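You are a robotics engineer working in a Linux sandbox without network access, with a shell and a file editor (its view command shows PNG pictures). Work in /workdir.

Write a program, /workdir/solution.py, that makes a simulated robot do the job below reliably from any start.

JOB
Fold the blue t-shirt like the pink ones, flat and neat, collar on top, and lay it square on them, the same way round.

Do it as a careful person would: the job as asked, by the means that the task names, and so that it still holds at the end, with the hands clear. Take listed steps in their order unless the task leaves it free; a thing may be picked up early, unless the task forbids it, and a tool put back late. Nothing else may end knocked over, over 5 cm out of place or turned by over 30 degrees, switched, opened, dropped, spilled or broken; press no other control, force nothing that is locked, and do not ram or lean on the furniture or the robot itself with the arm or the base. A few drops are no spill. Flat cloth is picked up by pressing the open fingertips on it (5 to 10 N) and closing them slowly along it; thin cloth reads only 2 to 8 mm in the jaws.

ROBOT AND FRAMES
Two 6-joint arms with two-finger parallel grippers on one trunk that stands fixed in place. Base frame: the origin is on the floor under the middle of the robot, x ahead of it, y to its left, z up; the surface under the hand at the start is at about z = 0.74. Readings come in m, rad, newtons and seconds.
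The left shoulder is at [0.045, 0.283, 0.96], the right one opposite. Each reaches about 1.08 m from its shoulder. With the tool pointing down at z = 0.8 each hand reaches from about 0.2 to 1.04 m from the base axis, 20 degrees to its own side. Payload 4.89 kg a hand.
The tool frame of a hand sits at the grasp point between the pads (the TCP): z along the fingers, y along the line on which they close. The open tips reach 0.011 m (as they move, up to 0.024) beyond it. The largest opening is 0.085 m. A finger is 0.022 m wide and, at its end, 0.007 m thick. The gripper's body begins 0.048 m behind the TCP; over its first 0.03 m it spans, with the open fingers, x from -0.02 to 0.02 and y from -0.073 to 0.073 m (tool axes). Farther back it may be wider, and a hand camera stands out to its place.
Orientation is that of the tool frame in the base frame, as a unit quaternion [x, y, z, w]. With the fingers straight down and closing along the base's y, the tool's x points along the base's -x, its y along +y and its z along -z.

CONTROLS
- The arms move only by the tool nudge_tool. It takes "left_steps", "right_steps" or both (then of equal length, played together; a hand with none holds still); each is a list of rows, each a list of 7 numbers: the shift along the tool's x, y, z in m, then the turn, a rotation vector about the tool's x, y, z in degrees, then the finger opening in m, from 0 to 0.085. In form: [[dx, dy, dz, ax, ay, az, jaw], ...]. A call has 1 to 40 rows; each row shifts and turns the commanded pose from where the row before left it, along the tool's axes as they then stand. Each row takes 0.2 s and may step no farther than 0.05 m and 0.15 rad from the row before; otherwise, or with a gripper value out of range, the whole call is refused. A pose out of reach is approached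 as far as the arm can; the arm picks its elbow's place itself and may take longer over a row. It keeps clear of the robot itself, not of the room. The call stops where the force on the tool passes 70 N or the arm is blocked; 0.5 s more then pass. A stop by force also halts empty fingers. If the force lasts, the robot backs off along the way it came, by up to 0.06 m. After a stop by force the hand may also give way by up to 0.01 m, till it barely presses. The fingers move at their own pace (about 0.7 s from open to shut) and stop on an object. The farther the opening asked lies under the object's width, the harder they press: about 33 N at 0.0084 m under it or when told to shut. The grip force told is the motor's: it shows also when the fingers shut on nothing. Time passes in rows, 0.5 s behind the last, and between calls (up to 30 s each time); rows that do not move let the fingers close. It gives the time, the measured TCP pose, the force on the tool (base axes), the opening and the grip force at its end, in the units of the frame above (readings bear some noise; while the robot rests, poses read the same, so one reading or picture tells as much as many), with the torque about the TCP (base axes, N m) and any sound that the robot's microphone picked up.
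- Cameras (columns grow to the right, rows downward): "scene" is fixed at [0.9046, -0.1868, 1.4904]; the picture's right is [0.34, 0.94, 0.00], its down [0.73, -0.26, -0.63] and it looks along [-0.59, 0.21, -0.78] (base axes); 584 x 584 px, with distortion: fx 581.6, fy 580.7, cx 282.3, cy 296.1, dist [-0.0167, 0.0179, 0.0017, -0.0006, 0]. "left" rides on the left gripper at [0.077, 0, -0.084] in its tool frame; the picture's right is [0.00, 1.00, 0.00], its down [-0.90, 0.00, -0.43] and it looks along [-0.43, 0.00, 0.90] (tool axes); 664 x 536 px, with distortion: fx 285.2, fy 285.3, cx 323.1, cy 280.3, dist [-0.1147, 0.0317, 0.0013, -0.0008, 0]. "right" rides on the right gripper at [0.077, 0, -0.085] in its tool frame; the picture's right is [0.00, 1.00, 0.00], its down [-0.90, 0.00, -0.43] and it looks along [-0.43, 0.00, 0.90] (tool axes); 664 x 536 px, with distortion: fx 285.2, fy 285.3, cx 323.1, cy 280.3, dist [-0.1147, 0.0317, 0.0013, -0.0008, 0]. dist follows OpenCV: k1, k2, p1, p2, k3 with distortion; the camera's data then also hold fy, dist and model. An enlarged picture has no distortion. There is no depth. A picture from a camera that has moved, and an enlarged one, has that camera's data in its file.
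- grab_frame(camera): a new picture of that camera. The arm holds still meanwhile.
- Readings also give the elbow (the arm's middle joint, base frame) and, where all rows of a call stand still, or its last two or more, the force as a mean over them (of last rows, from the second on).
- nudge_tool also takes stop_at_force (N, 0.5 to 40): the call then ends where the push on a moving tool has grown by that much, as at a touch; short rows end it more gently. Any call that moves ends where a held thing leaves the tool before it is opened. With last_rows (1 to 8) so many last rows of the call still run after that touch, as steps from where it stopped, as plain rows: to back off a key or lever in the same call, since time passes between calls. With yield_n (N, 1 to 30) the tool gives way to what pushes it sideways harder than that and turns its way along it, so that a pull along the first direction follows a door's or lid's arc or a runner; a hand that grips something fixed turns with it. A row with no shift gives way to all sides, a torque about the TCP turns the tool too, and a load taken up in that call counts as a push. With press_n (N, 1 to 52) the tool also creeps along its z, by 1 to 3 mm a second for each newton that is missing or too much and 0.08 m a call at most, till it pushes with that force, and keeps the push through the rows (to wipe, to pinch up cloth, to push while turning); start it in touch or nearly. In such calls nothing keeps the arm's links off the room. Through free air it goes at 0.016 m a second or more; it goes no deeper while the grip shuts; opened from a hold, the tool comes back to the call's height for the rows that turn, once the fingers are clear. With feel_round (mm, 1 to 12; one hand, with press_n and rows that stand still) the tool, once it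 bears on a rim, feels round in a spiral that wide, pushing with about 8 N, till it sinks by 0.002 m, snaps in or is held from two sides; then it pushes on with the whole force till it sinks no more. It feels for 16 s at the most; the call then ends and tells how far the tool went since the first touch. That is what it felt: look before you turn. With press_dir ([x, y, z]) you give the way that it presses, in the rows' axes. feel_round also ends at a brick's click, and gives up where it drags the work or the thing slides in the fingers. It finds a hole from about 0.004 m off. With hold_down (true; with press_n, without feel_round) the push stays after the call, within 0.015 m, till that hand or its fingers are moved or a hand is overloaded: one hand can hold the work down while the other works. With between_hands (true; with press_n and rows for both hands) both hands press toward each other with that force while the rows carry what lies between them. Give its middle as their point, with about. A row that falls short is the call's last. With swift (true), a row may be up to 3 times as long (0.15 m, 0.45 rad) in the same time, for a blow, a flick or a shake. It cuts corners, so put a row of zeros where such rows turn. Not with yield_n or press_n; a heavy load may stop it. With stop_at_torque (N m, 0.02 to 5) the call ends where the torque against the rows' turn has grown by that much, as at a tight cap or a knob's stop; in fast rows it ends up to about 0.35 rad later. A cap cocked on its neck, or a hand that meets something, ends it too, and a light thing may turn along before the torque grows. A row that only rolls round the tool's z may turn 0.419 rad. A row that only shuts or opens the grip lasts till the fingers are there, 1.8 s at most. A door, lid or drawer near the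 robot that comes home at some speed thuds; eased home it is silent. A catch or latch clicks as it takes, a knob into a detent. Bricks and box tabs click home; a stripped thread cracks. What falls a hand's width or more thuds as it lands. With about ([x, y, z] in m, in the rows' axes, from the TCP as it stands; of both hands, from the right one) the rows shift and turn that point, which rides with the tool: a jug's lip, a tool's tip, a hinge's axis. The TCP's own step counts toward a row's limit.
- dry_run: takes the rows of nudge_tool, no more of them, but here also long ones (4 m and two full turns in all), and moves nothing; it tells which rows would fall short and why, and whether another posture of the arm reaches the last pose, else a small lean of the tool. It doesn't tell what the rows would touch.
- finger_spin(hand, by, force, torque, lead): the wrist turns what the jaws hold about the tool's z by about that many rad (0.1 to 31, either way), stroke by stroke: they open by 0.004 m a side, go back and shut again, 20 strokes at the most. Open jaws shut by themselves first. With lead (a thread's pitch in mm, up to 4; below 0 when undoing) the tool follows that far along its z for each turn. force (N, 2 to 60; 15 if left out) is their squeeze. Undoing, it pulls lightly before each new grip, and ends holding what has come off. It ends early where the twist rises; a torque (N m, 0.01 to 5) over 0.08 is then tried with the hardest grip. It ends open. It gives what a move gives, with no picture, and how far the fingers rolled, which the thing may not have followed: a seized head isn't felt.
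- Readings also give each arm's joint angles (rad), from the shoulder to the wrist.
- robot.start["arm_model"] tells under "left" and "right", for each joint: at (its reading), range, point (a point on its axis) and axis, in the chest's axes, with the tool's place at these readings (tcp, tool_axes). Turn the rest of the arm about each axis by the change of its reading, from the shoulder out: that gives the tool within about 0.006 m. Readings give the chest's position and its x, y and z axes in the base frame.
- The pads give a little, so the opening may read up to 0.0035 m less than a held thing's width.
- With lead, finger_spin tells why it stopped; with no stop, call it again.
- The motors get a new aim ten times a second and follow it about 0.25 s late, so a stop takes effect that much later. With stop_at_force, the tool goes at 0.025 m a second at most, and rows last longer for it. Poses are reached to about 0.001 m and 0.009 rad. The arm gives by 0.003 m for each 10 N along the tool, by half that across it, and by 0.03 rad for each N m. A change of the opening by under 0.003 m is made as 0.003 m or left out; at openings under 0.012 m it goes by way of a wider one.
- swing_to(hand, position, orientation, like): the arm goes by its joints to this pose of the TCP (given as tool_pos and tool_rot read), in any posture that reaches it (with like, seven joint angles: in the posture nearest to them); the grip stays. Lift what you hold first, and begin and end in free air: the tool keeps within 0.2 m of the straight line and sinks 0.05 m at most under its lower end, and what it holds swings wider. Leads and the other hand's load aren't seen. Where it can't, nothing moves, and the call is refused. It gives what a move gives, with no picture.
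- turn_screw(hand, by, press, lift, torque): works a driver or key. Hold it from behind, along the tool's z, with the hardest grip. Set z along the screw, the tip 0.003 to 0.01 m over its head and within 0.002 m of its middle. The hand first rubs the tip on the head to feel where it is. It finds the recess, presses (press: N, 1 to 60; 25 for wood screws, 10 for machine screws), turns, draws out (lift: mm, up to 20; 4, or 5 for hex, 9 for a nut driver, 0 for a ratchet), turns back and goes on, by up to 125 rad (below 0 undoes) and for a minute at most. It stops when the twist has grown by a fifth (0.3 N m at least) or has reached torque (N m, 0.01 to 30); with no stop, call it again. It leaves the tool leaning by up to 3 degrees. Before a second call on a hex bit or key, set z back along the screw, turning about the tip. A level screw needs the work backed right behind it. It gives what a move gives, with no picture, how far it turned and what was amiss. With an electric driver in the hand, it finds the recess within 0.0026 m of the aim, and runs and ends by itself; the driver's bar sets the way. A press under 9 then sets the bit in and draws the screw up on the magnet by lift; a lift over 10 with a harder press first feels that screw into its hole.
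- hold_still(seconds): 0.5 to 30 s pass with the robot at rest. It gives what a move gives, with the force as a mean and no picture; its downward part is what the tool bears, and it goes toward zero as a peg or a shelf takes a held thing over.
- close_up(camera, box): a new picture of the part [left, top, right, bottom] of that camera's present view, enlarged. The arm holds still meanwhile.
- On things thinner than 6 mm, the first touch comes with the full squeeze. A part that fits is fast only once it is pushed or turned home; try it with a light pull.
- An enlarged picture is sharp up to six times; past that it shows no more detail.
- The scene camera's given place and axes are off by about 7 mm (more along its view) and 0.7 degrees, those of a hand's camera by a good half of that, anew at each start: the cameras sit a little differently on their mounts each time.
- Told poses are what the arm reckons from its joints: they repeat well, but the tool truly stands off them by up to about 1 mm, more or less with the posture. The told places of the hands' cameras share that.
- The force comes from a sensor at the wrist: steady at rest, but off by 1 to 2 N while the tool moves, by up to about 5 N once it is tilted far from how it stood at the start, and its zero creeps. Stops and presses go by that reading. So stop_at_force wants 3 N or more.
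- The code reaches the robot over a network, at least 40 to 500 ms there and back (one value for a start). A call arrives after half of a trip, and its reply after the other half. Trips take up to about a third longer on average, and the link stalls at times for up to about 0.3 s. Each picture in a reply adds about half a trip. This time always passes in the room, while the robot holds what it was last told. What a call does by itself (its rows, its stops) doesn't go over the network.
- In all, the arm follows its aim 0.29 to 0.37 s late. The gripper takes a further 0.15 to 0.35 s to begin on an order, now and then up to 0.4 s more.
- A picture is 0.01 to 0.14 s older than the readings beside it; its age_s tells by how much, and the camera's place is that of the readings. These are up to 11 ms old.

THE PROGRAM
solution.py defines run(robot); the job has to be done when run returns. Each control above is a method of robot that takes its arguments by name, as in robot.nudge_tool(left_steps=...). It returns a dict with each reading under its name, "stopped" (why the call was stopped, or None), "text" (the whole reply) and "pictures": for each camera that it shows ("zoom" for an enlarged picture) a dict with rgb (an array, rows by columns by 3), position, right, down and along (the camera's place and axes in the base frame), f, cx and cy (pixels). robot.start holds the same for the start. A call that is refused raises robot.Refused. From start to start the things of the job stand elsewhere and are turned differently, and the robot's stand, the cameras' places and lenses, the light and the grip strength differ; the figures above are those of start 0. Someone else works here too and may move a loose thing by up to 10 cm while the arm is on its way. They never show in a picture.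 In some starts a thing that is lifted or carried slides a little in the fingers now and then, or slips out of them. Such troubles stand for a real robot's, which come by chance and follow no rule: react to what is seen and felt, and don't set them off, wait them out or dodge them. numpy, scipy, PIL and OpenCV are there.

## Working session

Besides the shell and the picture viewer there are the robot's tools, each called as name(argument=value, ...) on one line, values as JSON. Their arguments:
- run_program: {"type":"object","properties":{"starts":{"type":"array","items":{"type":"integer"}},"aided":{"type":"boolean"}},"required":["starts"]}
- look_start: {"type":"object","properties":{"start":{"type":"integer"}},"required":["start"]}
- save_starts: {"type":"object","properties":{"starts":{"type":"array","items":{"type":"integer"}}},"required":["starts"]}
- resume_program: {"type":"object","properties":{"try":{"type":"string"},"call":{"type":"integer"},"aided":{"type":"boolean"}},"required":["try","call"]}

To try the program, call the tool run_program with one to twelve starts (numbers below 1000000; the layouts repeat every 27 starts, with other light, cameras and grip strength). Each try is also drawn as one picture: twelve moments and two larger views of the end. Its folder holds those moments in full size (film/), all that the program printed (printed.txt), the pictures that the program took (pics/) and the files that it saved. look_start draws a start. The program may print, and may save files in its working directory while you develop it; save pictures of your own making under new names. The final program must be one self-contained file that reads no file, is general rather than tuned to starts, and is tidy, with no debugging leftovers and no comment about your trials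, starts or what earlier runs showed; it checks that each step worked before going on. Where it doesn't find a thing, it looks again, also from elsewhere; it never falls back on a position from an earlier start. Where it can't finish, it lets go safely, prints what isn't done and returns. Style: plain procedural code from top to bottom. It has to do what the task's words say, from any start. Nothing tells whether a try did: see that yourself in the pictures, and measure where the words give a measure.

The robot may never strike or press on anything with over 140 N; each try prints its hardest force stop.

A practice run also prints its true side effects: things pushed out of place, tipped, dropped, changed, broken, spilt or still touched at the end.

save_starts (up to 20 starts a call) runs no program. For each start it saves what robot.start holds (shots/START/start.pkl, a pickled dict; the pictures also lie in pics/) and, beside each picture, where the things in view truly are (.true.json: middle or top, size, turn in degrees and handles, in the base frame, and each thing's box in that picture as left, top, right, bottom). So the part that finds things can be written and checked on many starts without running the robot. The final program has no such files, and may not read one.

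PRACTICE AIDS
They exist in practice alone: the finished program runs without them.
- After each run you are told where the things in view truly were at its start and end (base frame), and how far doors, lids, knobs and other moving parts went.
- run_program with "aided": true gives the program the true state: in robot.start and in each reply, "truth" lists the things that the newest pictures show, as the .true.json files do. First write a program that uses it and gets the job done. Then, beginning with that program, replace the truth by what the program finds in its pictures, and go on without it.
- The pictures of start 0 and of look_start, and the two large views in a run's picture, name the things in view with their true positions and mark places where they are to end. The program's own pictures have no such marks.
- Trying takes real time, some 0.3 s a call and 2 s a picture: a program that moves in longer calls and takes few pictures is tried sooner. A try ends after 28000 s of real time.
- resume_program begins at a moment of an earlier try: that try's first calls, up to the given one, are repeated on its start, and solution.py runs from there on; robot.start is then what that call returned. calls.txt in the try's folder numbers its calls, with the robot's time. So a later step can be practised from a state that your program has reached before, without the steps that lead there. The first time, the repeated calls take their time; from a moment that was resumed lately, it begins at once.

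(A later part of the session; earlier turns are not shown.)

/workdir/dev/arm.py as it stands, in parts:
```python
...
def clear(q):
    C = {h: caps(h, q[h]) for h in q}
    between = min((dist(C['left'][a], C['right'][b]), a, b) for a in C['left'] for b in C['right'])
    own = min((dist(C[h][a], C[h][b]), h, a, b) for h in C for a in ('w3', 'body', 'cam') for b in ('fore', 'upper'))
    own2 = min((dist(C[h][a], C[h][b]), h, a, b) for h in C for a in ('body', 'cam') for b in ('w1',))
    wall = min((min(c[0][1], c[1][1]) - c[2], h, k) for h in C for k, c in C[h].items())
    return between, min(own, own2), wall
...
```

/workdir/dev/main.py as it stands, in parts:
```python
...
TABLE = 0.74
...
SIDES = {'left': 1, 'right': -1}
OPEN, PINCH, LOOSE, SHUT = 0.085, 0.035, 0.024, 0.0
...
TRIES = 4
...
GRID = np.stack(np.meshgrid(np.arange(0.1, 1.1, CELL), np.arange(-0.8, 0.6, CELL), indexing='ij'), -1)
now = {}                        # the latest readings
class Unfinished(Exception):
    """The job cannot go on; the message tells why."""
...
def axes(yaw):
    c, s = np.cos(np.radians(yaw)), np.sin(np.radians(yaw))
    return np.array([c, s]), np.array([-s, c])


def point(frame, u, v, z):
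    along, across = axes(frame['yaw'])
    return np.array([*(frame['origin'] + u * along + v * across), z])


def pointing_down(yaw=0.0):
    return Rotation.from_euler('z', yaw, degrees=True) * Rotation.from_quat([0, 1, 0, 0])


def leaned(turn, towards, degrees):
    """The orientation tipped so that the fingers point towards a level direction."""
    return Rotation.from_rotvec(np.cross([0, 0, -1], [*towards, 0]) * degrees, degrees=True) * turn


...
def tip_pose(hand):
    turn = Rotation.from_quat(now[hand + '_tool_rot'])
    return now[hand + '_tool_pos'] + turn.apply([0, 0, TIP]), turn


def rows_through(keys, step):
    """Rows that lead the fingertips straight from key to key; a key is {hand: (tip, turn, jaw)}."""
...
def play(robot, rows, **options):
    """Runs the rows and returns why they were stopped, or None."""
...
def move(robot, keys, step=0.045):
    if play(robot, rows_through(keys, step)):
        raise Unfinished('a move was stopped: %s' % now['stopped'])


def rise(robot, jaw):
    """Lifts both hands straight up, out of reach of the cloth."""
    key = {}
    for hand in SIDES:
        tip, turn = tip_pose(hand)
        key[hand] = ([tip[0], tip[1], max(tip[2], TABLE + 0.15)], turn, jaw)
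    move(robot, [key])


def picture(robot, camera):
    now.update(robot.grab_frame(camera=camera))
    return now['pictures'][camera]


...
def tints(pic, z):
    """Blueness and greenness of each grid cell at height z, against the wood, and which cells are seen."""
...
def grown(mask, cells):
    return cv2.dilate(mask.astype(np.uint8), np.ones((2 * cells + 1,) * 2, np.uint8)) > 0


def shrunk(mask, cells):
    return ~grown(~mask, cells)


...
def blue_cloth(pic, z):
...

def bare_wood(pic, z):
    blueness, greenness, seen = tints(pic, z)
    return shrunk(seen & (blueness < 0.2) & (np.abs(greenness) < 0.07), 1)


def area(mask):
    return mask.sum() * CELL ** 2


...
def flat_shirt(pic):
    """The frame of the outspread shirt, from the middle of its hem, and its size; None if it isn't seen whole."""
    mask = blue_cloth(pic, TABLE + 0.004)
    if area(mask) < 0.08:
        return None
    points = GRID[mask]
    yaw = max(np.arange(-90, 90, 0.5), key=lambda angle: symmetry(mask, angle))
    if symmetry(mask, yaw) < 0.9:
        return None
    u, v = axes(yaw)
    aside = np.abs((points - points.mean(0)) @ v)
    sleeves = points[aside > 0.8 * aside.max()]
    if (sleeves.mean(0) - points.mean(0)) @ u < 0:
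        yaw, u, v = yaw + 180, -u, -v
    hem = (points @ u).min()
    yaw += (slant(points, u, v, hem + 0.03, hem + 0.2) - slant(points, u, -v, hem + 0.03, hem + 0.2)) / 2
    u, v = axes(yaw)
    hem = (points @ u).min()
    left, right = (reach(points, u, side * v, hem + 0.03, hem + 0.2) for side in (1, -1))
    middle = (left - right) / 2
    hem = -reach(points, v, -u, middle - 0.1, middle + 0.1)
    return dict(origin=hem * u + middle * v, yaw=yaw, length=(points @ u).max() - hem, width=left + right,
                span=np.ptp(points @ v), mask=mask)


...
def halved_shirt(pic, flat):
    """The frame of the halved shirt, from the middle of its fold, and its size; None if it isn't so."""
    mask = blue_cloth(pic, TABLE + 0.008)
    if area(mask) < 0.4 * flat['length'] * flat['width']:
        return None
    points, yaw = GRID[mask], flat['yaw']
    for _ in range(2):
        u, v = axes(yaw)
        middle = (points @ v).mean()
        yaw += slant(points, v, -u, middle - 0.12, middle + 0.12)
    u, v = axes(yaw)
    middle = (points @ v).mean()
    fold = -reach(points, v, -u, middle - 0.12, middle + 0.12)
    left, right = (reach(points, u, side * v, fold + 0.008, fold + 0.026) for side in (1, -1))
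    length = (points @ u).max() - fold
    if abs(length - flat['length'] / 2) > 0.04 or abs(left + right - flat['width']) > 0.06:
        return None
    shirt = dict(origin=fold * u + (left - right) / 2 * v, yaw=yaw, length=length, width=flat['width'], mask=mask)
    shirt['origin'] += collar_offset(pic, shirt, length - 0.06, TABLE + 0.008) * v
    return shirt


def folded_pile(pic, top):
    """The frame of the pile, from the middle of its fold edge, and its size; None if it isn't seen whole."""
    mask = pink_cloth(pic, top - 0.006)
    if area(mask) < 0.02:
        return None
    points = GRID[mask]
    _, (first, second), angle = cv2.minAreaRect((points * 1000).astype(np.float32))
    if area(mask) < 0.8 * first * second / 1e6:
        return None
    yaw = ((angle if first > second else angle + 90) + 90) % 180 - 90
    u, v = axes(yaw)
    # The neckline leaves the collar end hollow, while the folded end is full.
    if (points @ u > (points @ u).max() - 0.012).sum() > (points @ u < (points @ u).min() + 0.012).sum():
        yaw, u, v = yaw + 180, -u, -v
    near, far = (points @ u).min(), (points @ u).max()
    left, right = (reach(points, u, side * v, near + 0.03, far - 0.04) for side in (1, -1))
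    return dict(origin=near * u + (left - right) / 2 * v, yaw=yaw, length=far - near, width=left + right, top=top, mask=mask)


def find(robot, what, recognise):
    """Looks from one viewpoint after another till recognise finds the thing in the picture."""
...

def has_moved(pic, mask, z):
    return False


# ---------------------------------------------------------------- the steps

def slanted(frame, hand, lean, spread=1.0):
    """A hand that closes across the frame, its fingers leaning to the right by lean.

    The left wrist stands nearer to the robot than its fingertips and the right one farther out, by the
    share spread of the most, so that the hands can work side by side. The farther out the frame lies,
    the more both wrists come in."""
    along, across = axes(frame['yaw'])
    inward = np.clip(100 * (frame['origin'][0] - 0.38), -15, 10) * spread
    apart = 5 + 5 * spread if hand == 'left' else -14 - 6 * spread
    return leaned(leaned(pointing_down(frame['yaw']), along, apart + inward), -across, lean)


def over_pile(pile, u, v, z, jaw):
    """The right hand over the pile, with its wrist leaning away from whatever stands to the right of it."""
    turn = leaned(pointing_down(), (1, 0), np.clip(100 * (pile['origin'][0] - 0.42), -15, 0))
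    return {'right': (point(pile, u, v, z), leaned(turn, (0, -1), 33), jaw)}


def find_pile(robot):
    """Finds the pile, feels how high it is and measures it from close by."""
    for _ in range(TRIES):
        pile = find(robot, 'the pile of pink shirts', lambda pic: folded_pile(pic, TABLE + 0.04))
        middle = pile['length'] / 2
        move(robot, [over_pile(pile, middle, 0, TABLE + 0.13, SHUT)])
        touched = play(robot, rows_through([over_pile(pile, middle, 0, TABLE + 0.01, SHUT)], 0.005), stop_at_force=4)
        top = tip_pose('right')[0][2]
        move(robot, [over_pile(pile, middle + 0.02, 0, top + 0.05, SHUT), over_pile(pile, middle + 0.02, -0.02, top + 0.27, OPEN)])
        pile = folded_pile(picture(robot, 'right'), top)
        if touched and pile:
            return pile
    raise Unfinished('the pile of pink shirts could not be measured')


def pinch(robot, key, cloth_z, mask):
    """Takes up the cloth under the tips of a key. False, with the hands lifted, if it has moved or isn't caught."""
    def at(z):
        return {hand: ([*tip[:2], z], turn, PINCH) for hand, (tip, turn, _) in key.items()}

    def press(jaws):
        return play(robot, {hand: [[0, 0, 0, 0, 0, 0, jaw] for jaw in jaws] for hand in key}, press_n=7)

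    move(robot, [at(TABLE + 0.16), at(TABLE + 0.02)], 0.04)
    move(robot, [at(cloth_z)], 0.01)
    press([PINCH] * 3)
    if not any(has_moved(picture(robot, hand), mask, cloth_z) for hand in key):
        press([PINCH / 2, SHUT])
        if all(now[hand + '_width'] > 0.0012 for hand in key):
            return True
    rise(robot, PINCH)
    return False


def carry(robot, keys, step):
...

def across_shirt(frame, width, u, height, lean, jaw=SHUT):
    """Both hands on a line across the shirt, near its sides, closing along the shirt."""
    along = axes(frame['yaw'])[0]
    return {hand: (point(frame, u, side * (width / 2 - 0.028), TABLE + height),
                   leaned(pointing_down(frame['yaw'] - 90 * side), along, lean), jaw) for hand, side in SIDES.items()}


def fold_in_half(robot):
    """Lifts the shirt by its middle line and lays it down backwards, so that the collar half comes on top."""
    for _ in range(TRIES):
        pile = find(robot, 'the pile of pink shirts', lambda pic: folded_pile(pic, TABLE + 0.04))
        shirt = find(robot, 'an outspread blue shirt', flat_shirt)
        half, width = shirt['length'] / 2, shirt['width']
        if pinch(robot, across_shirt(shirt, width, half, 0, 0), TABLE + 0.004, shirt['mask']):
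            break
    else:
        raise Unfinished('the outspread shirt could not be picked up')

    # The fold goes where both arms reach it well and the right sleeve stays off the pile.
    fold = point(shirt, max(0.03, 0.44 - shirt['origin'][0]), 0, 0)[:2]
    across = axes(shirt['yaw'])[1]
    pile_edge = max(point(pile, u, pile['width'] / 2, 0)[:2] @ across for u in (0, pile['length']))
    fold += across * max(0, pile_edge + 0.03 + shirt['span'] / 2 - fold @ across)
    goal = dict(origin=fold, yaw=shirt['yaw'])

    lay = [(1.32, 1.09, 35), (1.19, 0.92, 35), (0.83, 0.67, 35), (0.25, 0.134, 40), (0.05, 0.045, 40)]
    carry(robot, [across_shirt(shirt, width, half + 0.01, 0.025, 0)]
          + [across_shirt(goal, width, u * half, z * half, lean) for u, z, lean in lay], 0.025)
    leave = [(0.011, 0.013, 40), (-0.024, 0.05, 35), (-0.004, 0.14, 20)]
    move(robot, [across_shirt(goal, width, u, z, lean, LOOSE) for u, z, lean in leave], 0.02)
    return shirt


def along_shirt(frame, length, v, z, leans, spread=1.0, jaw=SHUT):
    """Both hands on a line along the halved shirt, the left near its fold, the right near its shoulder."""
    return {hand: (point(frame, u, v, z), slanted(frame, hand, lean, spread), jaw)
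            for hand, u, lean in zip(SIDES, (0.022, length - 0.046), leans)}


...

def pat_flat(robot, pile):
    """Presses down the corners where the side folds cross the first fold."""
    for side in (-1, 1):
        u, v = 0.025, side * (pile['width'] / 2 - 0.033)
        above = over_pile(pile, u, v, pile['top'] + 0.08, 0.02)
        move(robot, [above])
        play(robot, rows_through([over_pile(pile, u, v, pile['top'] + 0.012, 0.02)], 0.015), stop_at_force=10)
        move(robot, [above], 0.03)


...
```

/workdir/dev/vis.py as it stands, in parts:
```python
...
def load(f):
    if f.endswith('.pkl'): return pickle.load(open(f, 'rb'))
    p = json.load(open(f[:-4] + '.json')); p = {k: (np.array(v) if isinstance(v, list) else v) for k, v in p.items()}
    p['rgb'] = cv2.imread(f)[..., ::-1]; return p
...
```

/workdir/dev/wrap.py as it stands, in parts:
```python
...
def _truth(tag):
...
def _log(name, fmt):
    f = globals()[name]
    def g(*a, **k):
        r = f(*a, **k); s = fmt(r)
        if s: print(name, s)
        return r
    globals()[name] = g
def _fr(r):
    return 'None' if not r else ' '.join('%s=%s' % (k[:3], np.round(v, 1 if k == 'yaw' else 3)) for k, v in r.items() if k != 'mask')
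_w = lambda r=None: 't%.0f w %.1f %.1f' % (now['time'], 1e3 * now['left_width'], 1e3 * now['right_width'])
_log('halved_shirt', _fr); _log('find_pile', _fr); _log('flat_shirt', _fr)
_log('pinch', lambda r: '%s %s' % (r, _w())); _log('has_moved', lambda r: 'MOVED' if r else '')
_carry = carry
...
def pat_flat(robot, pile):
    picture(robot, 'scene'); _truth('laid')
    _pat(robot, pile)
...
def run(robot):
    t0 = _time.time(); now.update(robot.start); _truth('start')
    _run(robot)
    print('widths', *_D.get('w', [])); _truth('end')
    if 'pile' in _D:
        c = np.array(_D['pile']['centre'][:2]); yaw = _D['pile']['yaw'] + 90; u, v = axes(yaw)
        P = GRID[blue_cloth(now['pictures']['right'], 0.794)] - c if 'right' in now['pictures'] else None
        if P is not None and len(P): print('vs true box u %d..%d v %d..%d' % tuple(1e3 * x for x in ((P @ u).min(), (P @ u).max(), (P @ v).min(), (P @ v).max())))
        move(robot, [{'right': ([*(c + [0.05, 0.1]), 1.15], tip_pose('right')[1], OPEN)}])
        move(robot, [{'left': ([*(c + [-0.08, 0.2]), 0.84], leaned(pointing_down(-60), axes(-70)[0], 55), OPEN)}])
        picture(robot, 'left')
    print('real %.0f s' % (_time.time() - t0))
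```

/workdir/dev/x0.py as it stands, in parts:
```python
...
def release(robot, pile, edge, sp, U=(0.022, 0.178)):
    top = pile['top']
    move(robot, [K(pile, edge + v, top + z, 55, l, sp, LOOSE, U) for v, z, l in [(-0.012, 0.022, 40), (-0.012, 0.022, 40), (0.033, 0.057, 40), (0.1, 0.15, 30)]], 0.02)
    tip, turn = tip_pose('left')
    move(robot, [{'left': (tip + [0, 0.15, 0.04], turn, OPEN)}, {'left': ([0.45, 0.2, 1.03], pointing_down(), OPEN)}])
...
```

View /workdir/dev/m.png

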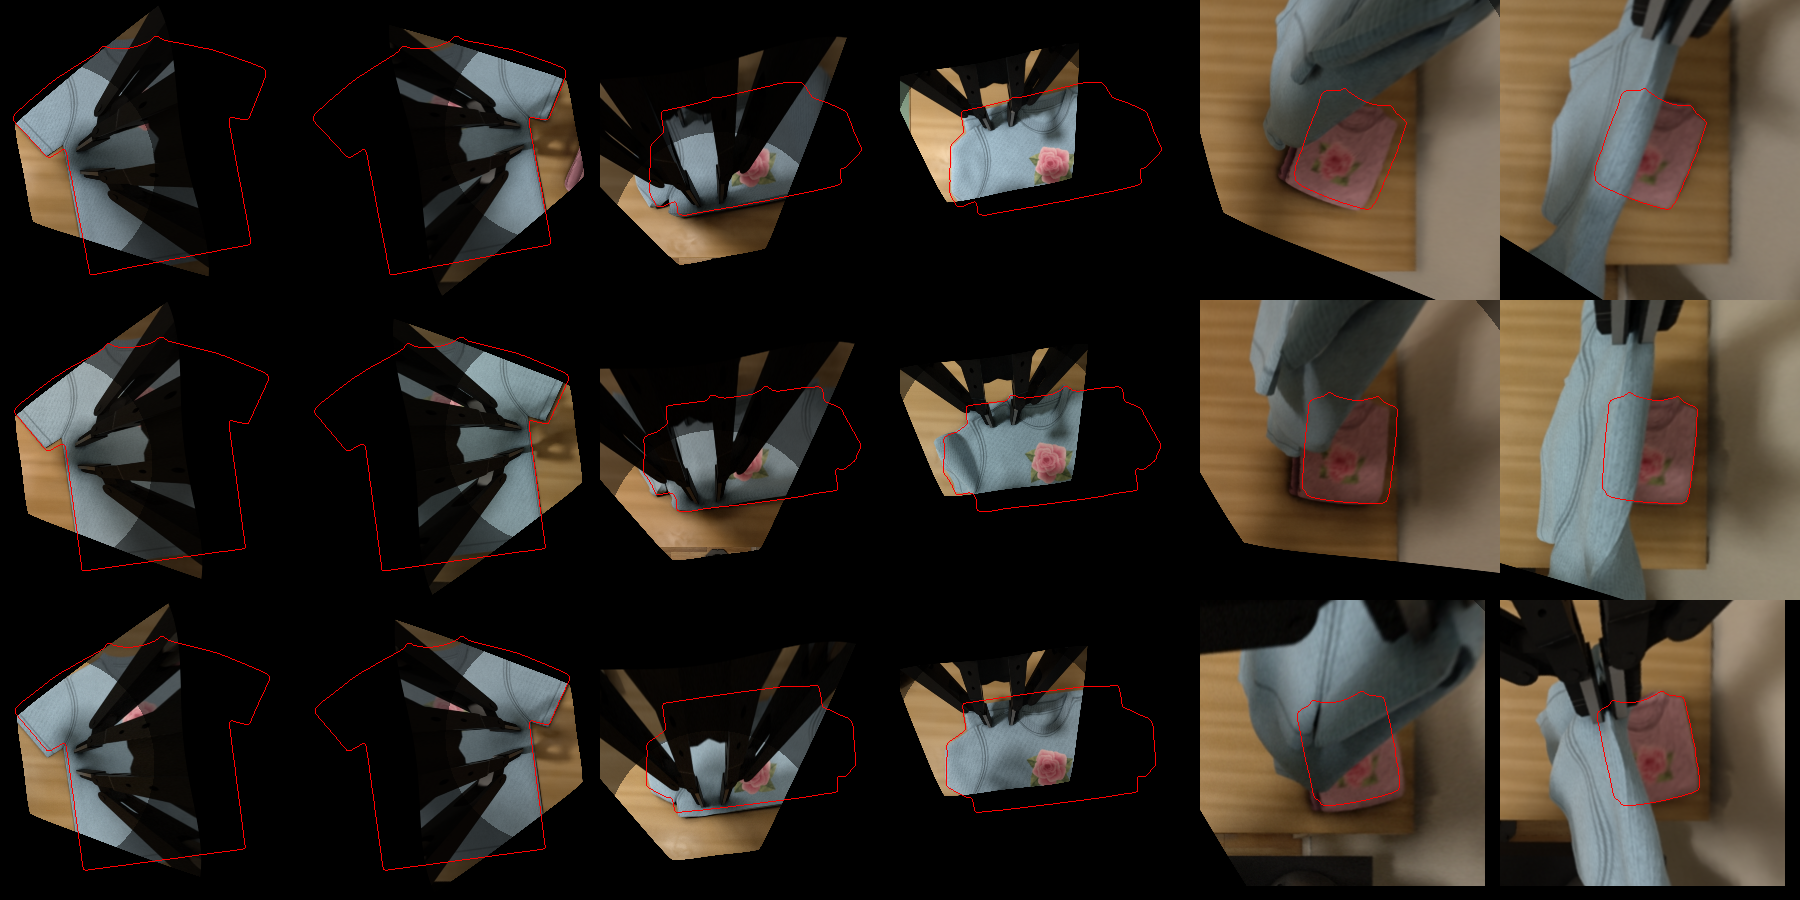

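```bash
cd /workdir; python3 - <<'E'
s=open('dev/main.py').read()
def sub(a,b,new):
    global s
    s=s[:s.index(a)]+new+s[s.index(b):]
sub('def bare_wood','def area','')
sub('def has_moved','# ---------------------------------------------------------------- the steps','''def has_moved(pic, shirt):
    """Whether a hand's camera, close over the shirt, sees wood within its known outline or cloth well outside it."""
    blueness, greenness, seen = tints(pic, TABLE + 0.006)
    near = seen & (np.linalg.norm(GRID - pic['position'][:2], axis=-1) < 0.22)
    inside, outside = near & shrunk(shirt['mask'], 7), near & ~grown(shirt['mask'], 18)
    if not inside.any():
        return False
    blueness = blueness - np.percentile(blueness[inside], 90)
    greenness = greenness - np.median(greenness[inside & (blueness > -0.1)])
    wood = (blueness < -0.45) & (np.abs(greenness - 0.06) < 0.12)
    cloth = (blueness > -0.2) & (np.abs(greenness) < 0.06)
    return area(shrunk(inside & wood | outside & cloth, 2)) > 0.0004


''')
sub('def slanted','def across_shirt','''def over_pile(pile, u, v, z, jaw):
    """The right hand over the pile, with its wrist leaning away from whatever stands to the right of it."""
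    turn = leaned(pointing_down(), (1, 0), np.clip(100 * (pile['origin'][0] - 0.42), -15, 0))
    return {'right': (point(pile, u, v, z), leaned(turn, (0, -1), 33), jaw)}


def view_of_pile(robot, pile):
    move(robot, [over_pile(pile, pile['length'] / 2 + 0.02, -0.02, pile['top'] + 0.27, OPEN)])
    return picture(robot, 'right')


def locate_pile(robot):
    return find(robot, 'the pile of pink shirts', lambda pic: folded_pile(pic, TABLE + 0.04))


def measure_pile(robot):
    """Finds the pile, feels how high it is and measures it from close by."""
    for _ in range(TRIES):
        pile = locate_pile(robot)
        above, below = (over_pile(pile, pile['length'] / 2, 0, TABLE + height, SHUT) for height in (0.13, 0.01))
        move(robot, [above])
        touched = play(robot, rows_through([below], 0.005), stop_at_force=4)
        pile['top'] = tip_pose('right')[0][2]
        move(robot, [above])
        pile = folded_pile(view_of_pile(robot, pile), pile['top'])
        if touched and pile:
            return pile
    raise Unfinished('the pile of pink shirts could not be measured')


def pinch(robot, key, shirt, earlier):
    """Takes up the shirt under the tips of a key. False, with the hands lifted, if it has moved or isn't caught.

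    A close look is overruled where the shirt was found in the same place earlier."""
    def at(height):
        return {hand: ([*tip[:2], TABLE + height], turn, PINCH) for hand, (tip, turn, _) in key.items()}

    def press(jaws):
        play(robot, {hand: [[0, 0, 0, 0, 0, 0, jaw] for jaw in jaws] for hand in key}, press_n=7)

    move(robot, [at(0.16), at(0.02)], 0.04)
    move(robot, [at(0.006)], 0.01)
    press([PINCH] * 3)
    settled = earlier and np.linalg.norm(earlier['origin'] - shirt['origin']) < 0.005
    if settled or not any(has_moved(picture(robot, hand), shirt) for hand in key):
        press([PINCH / 2, SHUT])
        if all(now[hand + '_width'] > 0.0012 for hand in key):
            return True
    release(robot)
    return False


def carry(robot, keys, step):
    """Moves the pinched cloth and makes sure that both hands still have it."""
    move(robot, keys, step)
    if any(now[hand + '_width'] < 0.0005 for hand in SIDES):
        raise Unfinished('the shirt slipped out of the fingers')


''')
sub('def rise','def picture','''def release(robot):
    """Opens the fingers where they are and lifts both hands clear of the cloth."""
    poses = {hand: tip_pose(hand) for hand in SIDES}
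    here = {hand: (tip, turn, PINCH) for hand, (tip, turn) in poses.items()}
    above = {hand: ([*tip[:2], max(tip[2], TABLE + 0.2)], turn, PINCH) for hand, (tip, turn) in poses.items()}
    move(robot, [here] * 4 + [above], 0.03)


''')
sub('def fold_in_half','    # The fold goes where','''def fold_in_half(robot):
    """Lifts the shirt by its middle line and lays it down backwards, so that the collar half comes on top."""
    shirt = None
    for _ in range(TRIES):
        pile = locate_pile(robot)
        earlier, shirt = shirt, find(robot, 'an outspread blue shirt', flat_shirt)
        half, width = shirt['length'] / 2, shirt['width']
        line = half - 0.004                 # the hem is to end a little short of the shoulders
        if pinch(robot, across_shirt(shirt, width, line, 0, 0), shirt, earlier):
            break
    else:
        raise Unfinished('the outspread shirt could not be picked up')

''')
s=s.replace("across_shirt(shirt, width, half + 0.01, 0.025, 0)","across_shirt(shirt, width, line + 0.01, 0.025, 0)")
s=s[:s.index('def along_shirt')]+'''def along_shirt(frame, hold, v, z, leans, jaw=SHUT):
    """Both hands on a line along the halved shirt, closing across it and leaning to the right by leans.

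    hold gives each hand's place on that line and its tilt along it. These stay as they were at the pinch,
    since a hand that turns in the plane of the hanging cloth would pleat it."""
    along, across = axes(frame['yaw'])
    return {hand: (point(frame, u, v, z), leaned(leaned(pointing_down(frame['yaw']), along, tilt), -across, lean), jaw)
            for (hand, (u, tilt)), lean in zip(hold.items(), leans)}


def pile_past_shirt(robot, pile, hold, z):
    """Looks past the hanging shirt at the pile's right side; returns the pile, anew if it has been moved."""
    for v in (0.25, 0.33):
        carry(robot, [along_shirt(pile, hold, v, z, (40, 5))], 0.028)
        seen = folded_pile(picture(robot, 'right'), pile['top'])
        if seen:
            origin = point(seen, 0, (pile['width'] - seen['width']) / 2, 0)[:2]
            if np.linalg.norm(origin - pile['origin']) > 0.015 or abs(seen['yaw'] - pile['yaw']) > 5:
                return dict(pile, origin=origin, yaw=seen['yaw'])
            return pile
    raise Unfinished('the pile of pink shirts is no longer to be seen')


def lay_on_pile(robot, flat):
    """Lifts the halved shirt by the line of its left fold and lays it on the pile, turning both sides under."""
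    shirt = None
    for _ in range(TRIES):
        pile = measure_pile(robot)
        earlier, shirt = shirt, find(robot, 'a neatly halved shirt', lambda pic: halved_shirt(pic, flat))
        edge = pile['width'] / 2 + 0.003
        # The wrists stand apart, and both come in towards the robot the farther out the pile lies.
        inward = np.clip(70 * (pile['origin'][0] - 0.35), -7, 5)
        hold = {'left': (0.022, inward + 5), 'right': (flat['length'] / 2 - 0.044, inward - 14)}
        if pinch(robot, along_shirt(shirt, hold, edge, TABLE, (0, 0)), shirt, earlier):
            break
    else:
        raise Unfinished('the halved shirt could not be picked up')

    hang, top = edge + shirt['width'] / 2, pile['top']
    carry(robot, [along_shirt(shirt, hold, edge - 0.01, TABLE + 0.03, (0, 0)),
                  along_shirt(shirt, hold, edge - 0.16, TABLE + 0.2, (30, 5))], 0.028)
    pile = pile_past_shirt(robot, pile, hold, top + hang + 0.085)
    goal = dict(origin=point(pile, (pile['length'] - shirt['length']) / 2, 0, 0)[:2], yaw=pile['yaw'])

    # The right side is drawn onto the pile and stays there; the rest is laid back over it.
    lay = [(edge + 0.1, hang + 0.085, (50, 20)), (edge - 0.047, hang - 0.053, (63, 42)),
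           (0.012 - edge, hang - 0.043, (63, 42)), (0.017 - edge, 2 * edge - 0.044, (63, 42)),
           (0, edge - 0.012, (63, 42)), (edge - 0.012, 0.022, (55, 40))]
    for v, height, leans in lay:
        carry(robot, [along_shirt(goal, hold, v, top + height, leans)], 0.02)
    leave = [(-0.012, 0.022, 40), (-0.012, 0.022, 40), (0.033, 0.057, 40), (0.1, 0.15, 30)]
    move(robot, [along_shirt(goal, hold, edge + v, top + height, (55, lean), LOOSE) for v, height, lean in leave], 0.02)
    tip, turn = tip_pose('left')
    move(robot, [{'left': (tip + [0, 0.15, 0.04], turn, OPEN)}, {'left': ([0.45, 0.2, 1.03], pointing_down(), OPEN)}])
    return pile


def press_flat(robot, pile):
    """Presses down the fold edge, which stands up where the side folds cross it."""
    corner = pile['width'] / 2 - 0.015
    for v in (-corner, corner, 0):
        above, touching = (over_pile(pile, 0.012, v, pile['top'] + height, SHUT) for height in (0.065, 0.012))
        move(robot, [above])
        move(robot, [touching], 0.015)
        down = tip_pose('right')[1].inv().apply([0, 0, -1]).tolist()
        play(robot, {'right': [[0, 0, 0, 0, 0, 0, SHUT]] * 4}, press_n=14, press_dir=down)
        move(robot, [above], 0.03)


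def overhangs(robot, pile):
    """How far the folded shirt reaches beyond each of the pile's four edges."""
    points = GRID[blue_cloth(view_of_pile(robot, pile), pile['top'] + 0.015)] - pile['origin']
    if not len(points):
        raise Unfinished('the blue shirt is not to be seen on the pile')
    u, v = (points @ axis for axis in axes(pile['yaw']))
    return np.array([-u.min(), u.max() - pile['length'], v.max() - pile['width'] / 2, -v.min() - pile['width'] / 2])


def let_go(robot):
    """Lowers the cloth if the hands still hold it, then opens them and lifts them clear."""
    if any(0.0005 < now[hand + '_width'] < 0.015 for hand in SIDES):
        poses = {hand: tip_pose(hand) for hand in SIDES}
        low = {hand: ([*tip[:2], min(tip[2], TABLE + 0.1)], turn, SHUT) for hand, (tip, turn) in poses.items()}
        play(robot, rows_through([low], 0.02), stop_at_force=15)
    release(robot)


def run(robot):
    now.update(robot.start)
    try:
        flat = fold_in_half(robot)
        pile = lay_on_pile(robot, flat)
        press_flat(robot, pile)
        beyond = overhangs(robot, pile)
        print('Beyond the pile at fold, collar, left and right, in mm:', np.round(beyond * 1000))
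    except (Unfinished, robot.Refused) as reason:
        print('The shirt does not lie folded on the pile:', reason)
        let_go(robot)
'''
s=s.replace("width=left + right, top=top, mask=mask)","width=left + right, top=top)")
open('dev/main.py','w').write(s)
w=open('dev/wrap.py').read()
w=w.replace("'find_pile'","'measure_pile'").replace('pat_flat','press_flat').replace("picture(robot, 'scene'); _truth('laid')","view_of_pile(robot, pile); _truth('laid')")
w=w.replace("_log('pinch'","""_fp = folded_pile
def folded_pile(pic, top):
    r = _fp(pic, top)
    if now['left_width'] < 0.015: print('in air', _fr(r))
    return r
_log('pinch'""")
w=w.replace("move(robot, [{'left': ([*(c + [-0.08, 0.2]), 0.84], leaned(pointing_down(-60), axes(-70)[0], 55), OPEN)}])","move(robot, [{'left': ([*(c + [-0.1, 0.19]), 0.84], leaned(pointing_down(-60), axes(-65)[0], 55), OPEN)}])")
open('dev/wrap.py','w').write(w)
E
cat > dev/p7.py <<'E'
import sys,glob; sys.path.insert(0,'dev')
from main import *
import vis
for d in sys.argv[1:]:
    fs=sorted(f for f in glob.glob(f'{d}/pics/*.png') if 'scene' not in f and '/000' not in f); P=[vis.load(f) for f in fs]
    flat=flat_shirt(P[1]); half=halved_shirt(P[6],flat)
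    for th,ii in ((flat,(2,3)),(half,(7,8))):
        out=d[-7:]+' still:%d '%any(has_moved(P[i],th) for i in ii)
        for r in (5,10,15,25,50):
            out+=' %dcm:'%(r/5)+''.join('%d'%any(has_moved(P[i],dict(mask=np.roll(th['mask'],(round(r*np.cos(a)),round(r*np.sin(a))),(0,1)))) for i in ii) for a in np.arange(8)*np.pi/4)
        print(out)
E
python3 dev/p7.py runs/019_*; OMP_NUM_THREADS=1 python3 dev/mock2.py | grep -B1 '^    '
```

```text
start54 still:0  1cm:00000000 2cm:00000000 3cm:00000010 5cm:00111111 10cm:11111111
start54 still:0  1cm:00000000 2cm:00000000 3cm:11100000 5cm:11111111 10cm:11111111
start77 still:0  1cm:00000000 2cm:00000000 3cm:00000110 5cm:00111111 10cm:11111111
start77 still:0  1cm:00000000 2cm:00000000 3cm:00001000 5cm:11111111 10cm:11111111
start79 still:0  1cm:00000000 2cm:00000000 3cm:00000000 5cm:00110111 10cm:11111111
start79 still:0  1cm:00000000 2cm:00000000 3cm:11100000 5cm:11111111 10cm:11111111
```

```bash
cd /workdir; python3 - <<'E'
s=open('dev/main.py').read()
s=s.replace("inside, outside = near & shrunk(shirt['mask'], 7), near & ~grown(shirt['mask'], 18)","inside, outside = near & shrunk(shirt['mask'], 5), near & ~grown(shirt['mask'], shirt['margin'])")
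s=s.replace("return area(shrunk(inside & wood | outside & cloth, 2)) > 0.0004","return area(shrunk(inside & wood | outside & cloth, 1)) > 0.0003")
s=s.replace("span=np.ptp(points @ v), mask=mask)","span=np.ptp(points @ v), mask=mask, margin=6)")
s=s.replace("width=flat['width'], mask=mask)","width=flat['width'],\n                 mask=mask, margin=15)")
open('dev/main.py','w').write(s)
E
sed -i "s/dict(mask=np.roll/dict(th,mask=np.roll/" dev/p7.py; sed -i "s/if k != 'mask'/if k not in ('mask', 'margin')/" dev/wrap.py; python3 dev/p7.py runs/019_*; cat dev/main.py dev/wrap.py > solution.py
```

```text
start54 still:0  1cm:00000000 2cm:00000011 3cm:01111111 5cm:11111111 10cm:11111111
start54 still:0  1cm:00000000 2cm:11100010 3cm:11111111 5cm:11111111 10cm:11111111
start77 still:0  1cm:00000000 2cm:00001110 3cm:00111111 5cm:11111111 10cm:11111111
start77 still:0  1cm:00000000 2cm:10001000 3cm:11111111 5cm:11111111 10cm:11111111
start79 still:0  1cm:00000000 2cm:10100011 3cm:11110111 5cm:11111111 10cm:11111111
start79 still:0  1cm:00000000 2cm:11110001 3cm:11111001 5cm:11111111 10cm:11111111
```

run_program(starts=[56,71,80,69,63,66], aided=true)

```text
start 56: the program ran to its end; ended at 118 s after 57 calls; force stops 0; side effects: none; picture: runs/023_start56/film.png
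truly, at the start (base frame, m): blue t-shirt middle [0.632, -0.141, 0.742], its own corners (two of the hem, then the upper outer ends) [[0.378, -0.012, 0.742], [0.429, -0.341, 0.742], [0.784, -0.373, 0.743], [0.706, 0.126, 0.743]], the middle of its top edge [0.832, -0.11, 0.742], 100% lying open; folded pink t-shirt middle [0.583, -0.486, 0.771], turned -97.0 degrees; folded pink t-shirt middle [0.593, -0.489, 0.75], turned -99.0 degrees
truly, at the end (base frame, m): blue t-shirt middle [0.567, -0.488, 0.792], its own corners (two of the hem, then the upper outer ends) [[0.683, -0.468, 0.785], [0.656, -0.514, 0.783], [0.587, -0.46, 0.783], [0.575, -0.536, 0.791]], the middle of its top edge [0.679, -0.488, 0.792], 29% lying open; folded pink t-shirt middle [0.583, -0.486, 0.771], turned -97.0 degrees; folded pink t-shirt middle [0.593, -0.489, 0.75], turned -99.0 degrees
  T start hL(-261,445,-40) hR(-170,125,-40) sR(185,136,-39) sL(47,622,-39) neck(201,403,-40) top -34
flat_shirt ori=[ 0.406 -0.184] yaw=8.5 len=0.451 wid=0.335 spa=0.52
pinch True t21 w 4.0 4.0
measure_pile ori=[ 0.475 -0.475] yaw=-6.8 len=0.221 wid=0.182 top=0.782
halved_shirt ori=[ 0.425 -0.086] yaw=7.3 len=0.227 wid=0.335
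pinch True t61 w 4.4 5.2
in air ori=[ 0.473 -0.481] yaw=-7.9 len=0.222 wid=0.178 top=0.782
  T laid hL(97,30,3) hR(75,-18,1) sR(0,26,1) sL(-2,-50,9) neck(95,9,10) top 39
Beyond the pile at fold, collar, left and right, in mm: [ 6.  1.  6. 15.]
widths 3.6/4.0 4.4/5.2 4.0/5.2 4.0/5.2 4.0/4.8 4.0/4.8 4.0/4.8 4.0/4.8 4.0/4.8
  T end hL(97,30,3) hR(75,-18,1) sR(0,26,1) sL(-1,-50,9) neck(95,9,10) top 30
vs true box u -115..115 v -109..95
real 1458 s

start 71: the program ran to its end; ended at 102 s after 57 calls; force stops 0; side effects: none; picture: runs/023_start71/film.png
truly, at the start (base frame, m): blue t-shirt middle [0.615, -0.019, 0.742], its own corners (two of the hem, then the upper outer ends) [[0.37, 0.126, 0.742], [0.399, -0.205, 0.742], [0.751, -0.261, 0.743], [0.707, 0.242, 0.743]], the middle of its top edge [0.817, -0.001, 0.742], 100% lying open; folded pink t-shirt middle [0.525, -0.381, 0.771], turned -59.0 degrees; folded pink t-shirt middle [0.531, -0.376, 0.75], turned -62.0 degrees
truly, at the end (base frame, m): blue t-shirt middle [0.511, -0.38, 0.792], its own corners (two of the hem, then the upper outer ends) [[0.584, -0.306, 0.783], [0.598, -0.355, 0.783], [0.508, -0.331, 0.783], [0.565, -0.4, 0.791]], the middle of its top edge [0.611, -0.319, 0.783], 30% lying open; folded pink t-shirt middle [0.525, -0.38, 0.771], turned -59.0 degrees; folded pink t-shirt middle [0.531, -0.376, 0.75], turned -62.0 degrees
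  T start hL(128,514,-40) hR(-17,215,-40) sR(255,-13,-39) sL(476,440,-39) neck(446,175,-40) top -33
flat_shirt ori=[ 0.377 -0.039] yaw=5.1 len=0.448 wid=0.335 spa=0.519
pinch True t14 w 3.6 3.6
measure_pile ori=[ 0.421 -0.434] yaw=30.5 len=0.22 wid=0.183 top=0.783
halved_shirt ori=[0.421 0.042] yaw=5.5 len=0.236 wid=0.335
pinch True t53 w 7.1 6.3
in air ori=[ 0.421 -0.436] yaw=30.7 len=0.224 wid=0.192 top=0.783
  T laid hL(89,33,1) hR(75,-15,1) sR(11,51,1) sL(23,-36,9) neck(105,7,1) top 36
Beyond the pile at fold, collar, left and right, in mm: [ 4.  7. 15.  1.]
widths 3.6/3.6 4.4/6.1 4.4/5.7 4.0/5.3 4.0/4.8 4.0/4.8 4.0/4.8 4.0/4.8 4.0/4.8
  T end hL(88,33,1) hR(75,-16,1) sR(10,50,1) sL(23,-37,9) neck(105,7,1) top 30
vs true box u -121..112 v -87..112
real 1544 s

start 80: the program ran to its end; ended at 119 s after 57 calls; force stops 0; side effects: none; picture: runs/023_start80/film.png
truly, at the start (base frame, m): blue t-shirt middle [0.504, -0.129, 0.742], its own corners (two of the hem, then the upper outer ends) [[0.242, -0.017, 0.742], [0.314, -0.342, 0.742], [0.671, -0.351, 0.743], [0.561, 0.142, 0.743]], the middle of its top edge [0.702, -0.086, 0.742], 100% lying open; folded pink t-shirt middle [0.506, -0.532, 0.771], turned -96.0 degrees; folded pink t-shirt middle [0.516, -0.536, 0.75], turned -99.0 degrees; floral cloth middle [0.744, 0.325, 0.766], its own corners [[0.787, 0.281, 0.74], [0.697, 0.187, 0.758], [0.612, 0.405, 0.74], [0.759, 0.507, 0.74]], 29% lying open
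truly, at the end (base frame, m): blue t-shirt middle [0.492, -0.53, 0.793], its own corners (two of the hem, then the upper outer ends) [[0.61, -0.515, 0.784], [0.592, -0.552, 0.783], [0.525, -0.483, 0.783], [0.502, -0.578, 0.79]], the middle of its top edge [0.6, -0.539, 0.798], 27% lying open; folded pink t-shirt middle [0.506, -0.533, 0.771], turned -96.0 degrees; folded pink t-shirt middle [0.516, -0.536, 0.75], turned -99.0 degrees
  T start hL(-316,484,-40) hR(-210,168,-40) sR(145,197,-39) sL(-15,676,-39) neck(148,464,-40) top -34
flat_shirt ori=[ 0.282 -0.182] yaw=12.5 len=0.447 wid=0.331 spa=0.516
pinch True t25 w 3.0 4.9
measure_pile ori=[ 0.399 -0.52 ] yaw=-6.6 len=0.217 wid=0.18 top=0.784
halved_shirt ori=[ 0.426 -0.112] yaw=11.7 len=0.226 wid=0.331
pinch True t64 w 4.9 6.1
in air ori=[ 0.4   -0.518] yaw=-7.5 len=0.219 wid=0.181 top=0.784
  T laid hL(102,29,2) hR(87,-9,1) sR(13,51,1) sL(1,-45,9) neck(95,2,16) top 40
Beyond the pile at fold, collar, left and right, in mm: [6. 4. 5. 4.]
widths 3.0/4.6 4.2/6.1 3.4/5.7 3.4/5.7 3.4/5.7 3.4/5.7 3.4/5.7 3.4/5.7 3.4/5.7
  T end hL(101,28,2) hR(87,-9,1) sR(13,51,1) sL(0,-45,8) neck(94,3,16) top 30
vs true box u -116..114 v -95..95
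real 1640 s

start 69: the program ran to its end; ended at 106 s after 57 calls; force stops 0; side effects: none; picture: runs/023_start69/film.png
truly, at the start (base frame, m): blue t-shirt middle [0.601, -0.003, 0.742], its own corners (two of the hem, then the upper outer ends) [[0.348, 0.128, 0.742], [0.396, -0.202, 0.742], [0.751, -0.236, 0.743], [0.678, 0.263, 0.743]], the middle of its top edge [0.802, 0.027, 0.742], 100% lying open; folded pink t-shirt middle [0.622, -0.397, 0.771], turned -79.0 degrees; folded pink t-shirt middle [0.633, -0.385, 0.75], turned -82.0 degrees; floral cloth middle [0.844, 0.425, 0.766], its own corners [[0.887, 0.38, 0.74], [0.797, 0.286, 0.758], [0.712, 0.505, 0.74], [0.859, 0.607, 0.74]], 29% lying open
truly, at the end (base frame, m): blue t-shirt middle [0.609, -0.401, 0.792], its own corners (two of the hem, then the upper outer ends) [[0.719, -0.354, 0.783], [0.702, -0.392, 0.783], [0.626, -0.355, 0.783], [0.631, -0.447, 0.791]], the middle of its top edge [0.716, -0.374, 0.793], 28% lying open; folded pink t-shirt middle [0.622, -0.397, 0.771], turned -79.0 degrees; folded pink t-shirt middle [0.633, -0.385, 0.75], turned -82.0 degrees
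  T start hL(-168,567,-40) hR(-184,234,-40) sR(157,133,-39) sL(180,637,-39) neck(257,381,-40) top -34
flat_shirt ori=[ 0.378 -0.036] yaw=7.9 len=0.444 wid=0.33 spa=0.512
pinch True t19 w 7.6 3.3
measure_pile ori=[ 0.519 -0.417] yaw=9.9 len=0.215 wid=0.18 top=0.782
halved_shirt ori=[ 0.441 -0.024] yaw=6.3 len=0.221 wid=0.33
pinch True t55 w 4.0 5.9
in air ori=[ 0.514 -0.406] yaw=9.5 len=0.219 wid=0.186 top=0.782
  T laid hL(103,24,1) hR(79,-10,1) sR(11,39,1) sL(0,-50,12) neck(96,5,11) top 43
Beyond the pile at fold, collar, left and right, in mm: [4. 2. 2. 8.]
widths 3.6/3.3 3.6/5.6 3.6/5.6 3.6/5.6 3.6/5.3 3.6/5.3 3.6/5.3 3.6/5.3 3.6/5.3
  T end hL(103,23,1) hR(79,-10,1) sR(11,40,1) sL(0,-50,9) neck(96,4,11) top 32
vs true box u -110..114 v -102..90
real 1618 s

start 63: the program ran to its end; ended at 105 s after 57 calls; force stops 0; side effects: none; picture: runs/023_start63/film.png
truly, at the start (base frame, m): blue t-shirt middle [0.51, -0.011, 0.742], its own corners (two of the hem, then the upper outer ends) [[0.251, 0.108, 0.742], [0.315, -0.219, 0.742], [0.671, -0.236, 0.743], [0.573, 0.259, 0.743]], the middle of its top edge [0.709, 0.029, 0.742], 100% lying open; folded pink t-shirt middle [0.449, -0.403, 0.771], turned -89.0 degrees; folded pink t-shirt middle [0.459, -0.399, 0.75], turned -91.0 degrees; floral cloth middle [0.744, 0.425, 0.766], its own corners [[0.787, 0.38, 0.74], [0.697, 0.286, 0.758], [0.612, 0.505, 0.74], [0.759, 0.607, 0.74]], 29% lying open
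truly, at the end (base frame, m): blue t-shirt middle [0.43, -0.401, 0.794], its own corners (two of the hem, then the upper outer ends) [[0.536, -0.379, 0.783], [0.513, -0.402, 0.783], [0.459, -0.35, 0.783], [0.469, -0.447, 0.791]], the middle of its top edge [0.543, -0.4, 0.786], 28% lying open; folded pink t-shirt middle [0.449, -0.403, 0.771], turned -89.0 degrees; folded pink t-shirt middle [0.459, -0.399, 0.75], turned -91.0 degrees
  T start hL(-189,514,-40) hR(-130,186,-40) sR(224,163,-39) sL(135,659,-39) neck(267,427,-40) top -33
flat_shirt ori=[ 0.281 -0.054] yaw=11.4 len=0.444 wid=0.33 spa=0.509
pinch True t19 w 3.6 4.8
measure_pile ori=[ 0.338 -0.402] yaw=0.0 len=0.212 wid=0.18 top=0.784
halved_shirt ori=[0.427 0.013] yaw=11.3 len=0.231 wid=0.33
pinch True t55 w 6.1 4.4
in air ori=[ 0.338 -0.397] yaw=0.0 len=0.216 wid=0.178 top=0.784
  T laid hL(86,22,3) hR(64,0,1) sR(10,52,1) sL(19,-44,9) neck(95,1,4) top 56
Beyond the pile at fold, collar, left and right, in mm: [14. -4.  6.  2.]
widths 3.6/4.4 4.8/4.4 4.8/4.4 4.4/4.4 4.4/4.4 4.4/4.4 4.4/4.4 4.4/4.4 4.0/4.4
  T end hL(87,22,1) hR(64,0,1) sR(10,52,1) sL(19,-44,9) neck(94,1,4) top 39
vs true box u -127..100 v -94..95
real 1649 s

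start 66: the program ran to its end; ended at 112 s after 57 calls; force stops 0; side effects: none; picture: runs/023_start66/film.png
truly, at the start (base frame, m): blue t-shirt middle [0.635, -0.069, 0.742], its own corners (two of the hem, then the upper outer ends) [[0.376, 0.05, 0.742], [0.44, -0.277, 0.742], [0.797, -0.294, 0.743], [0.698, 0.201, 0.743]], the middle of its top edge [0.834, -0.029, 0.742], 100% lying open; folded pink t-shirt middle [0.5, -0.472, 0.771], turned -82.0 degrees; folded pink t-shirt middle [0.511, -0.461, 0.75], turned -84.0 degrees; floral cloth middle [0.844, 0.375, 0.766], its own corners [[0.887, 0.331, 0.74], [0.797, 0.237, 0.758], [0.712, 0.455, 0.74], [0.859, 0.557, 0.74]], 29% lying open
truly, at the end (base frame, m): blue t-shirt middle [0.474, -0.48, 0.793], its own corners (two of the hem, then the upper outer ends) [[0.57, -0.452, 0.783], [0.528, -0.471, 0.783], [0.482, -0.439, 0.783], [0.513, -0.516, 0.793]], the middle of its top edge [0.593, -0.455, 0.788], 30% lying open; folded pink t-shirt middle [0.5, -0.472, 0.771], turned -82.0 degrees; folded pink t-shirt middle [0.511, -0.461, 0.75], turned -84.0 degrees
  T start hL(-50,534,-40) hR(-32,201,-40) sR(318,134,-39) sL(289,638,-39) neck(392,392,-40) top -34
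flat_shirt ori=[ 0.41  -0.115] yaw=11.3 len=0.442 wid=0.329 spa=0.511
pinch True t20 w 4.6 3.4
measure_pile ori=[ 0.39  -0.489] yaw=8.1 len=0.214 wid=0.178 top=0.783
halved_shirt ori=[ 0.434 -0.08 ] yaw=11.0 len=0.231 wid=0.329
pinch True t58 w 4.9 3.4
in air ori=[ 0.39  -0.475] yaw=6.6 len=0.216 wid=0.186 top=0.783
  T laid hL(72,10,1) hR(27,-2,1) sR(-14,35,1) sL(6,-45,11) neck(93,5,4) top 45
Beyond the pile at fold, collar, left and right, in mm: [24. -2.  3. 16.]
widths 4.6/3.4 4.6/3.4 4.6/3.4 4.2/3.4 3.4/3.4 3.4/3.4 3.4/3.4 3.4/3.4 3.4/3.4
  T end hL(72,10,1) hR(27,-2,1) sR(-13,35,1) sL(6,-45,11) neck(94,3,6) top 31
vs true box u -135..102 v -108..91
real 1412 s
```

```bash
cd /workdir; python3 dev/ends.py runs/023_*
```

```text
(no output)
```

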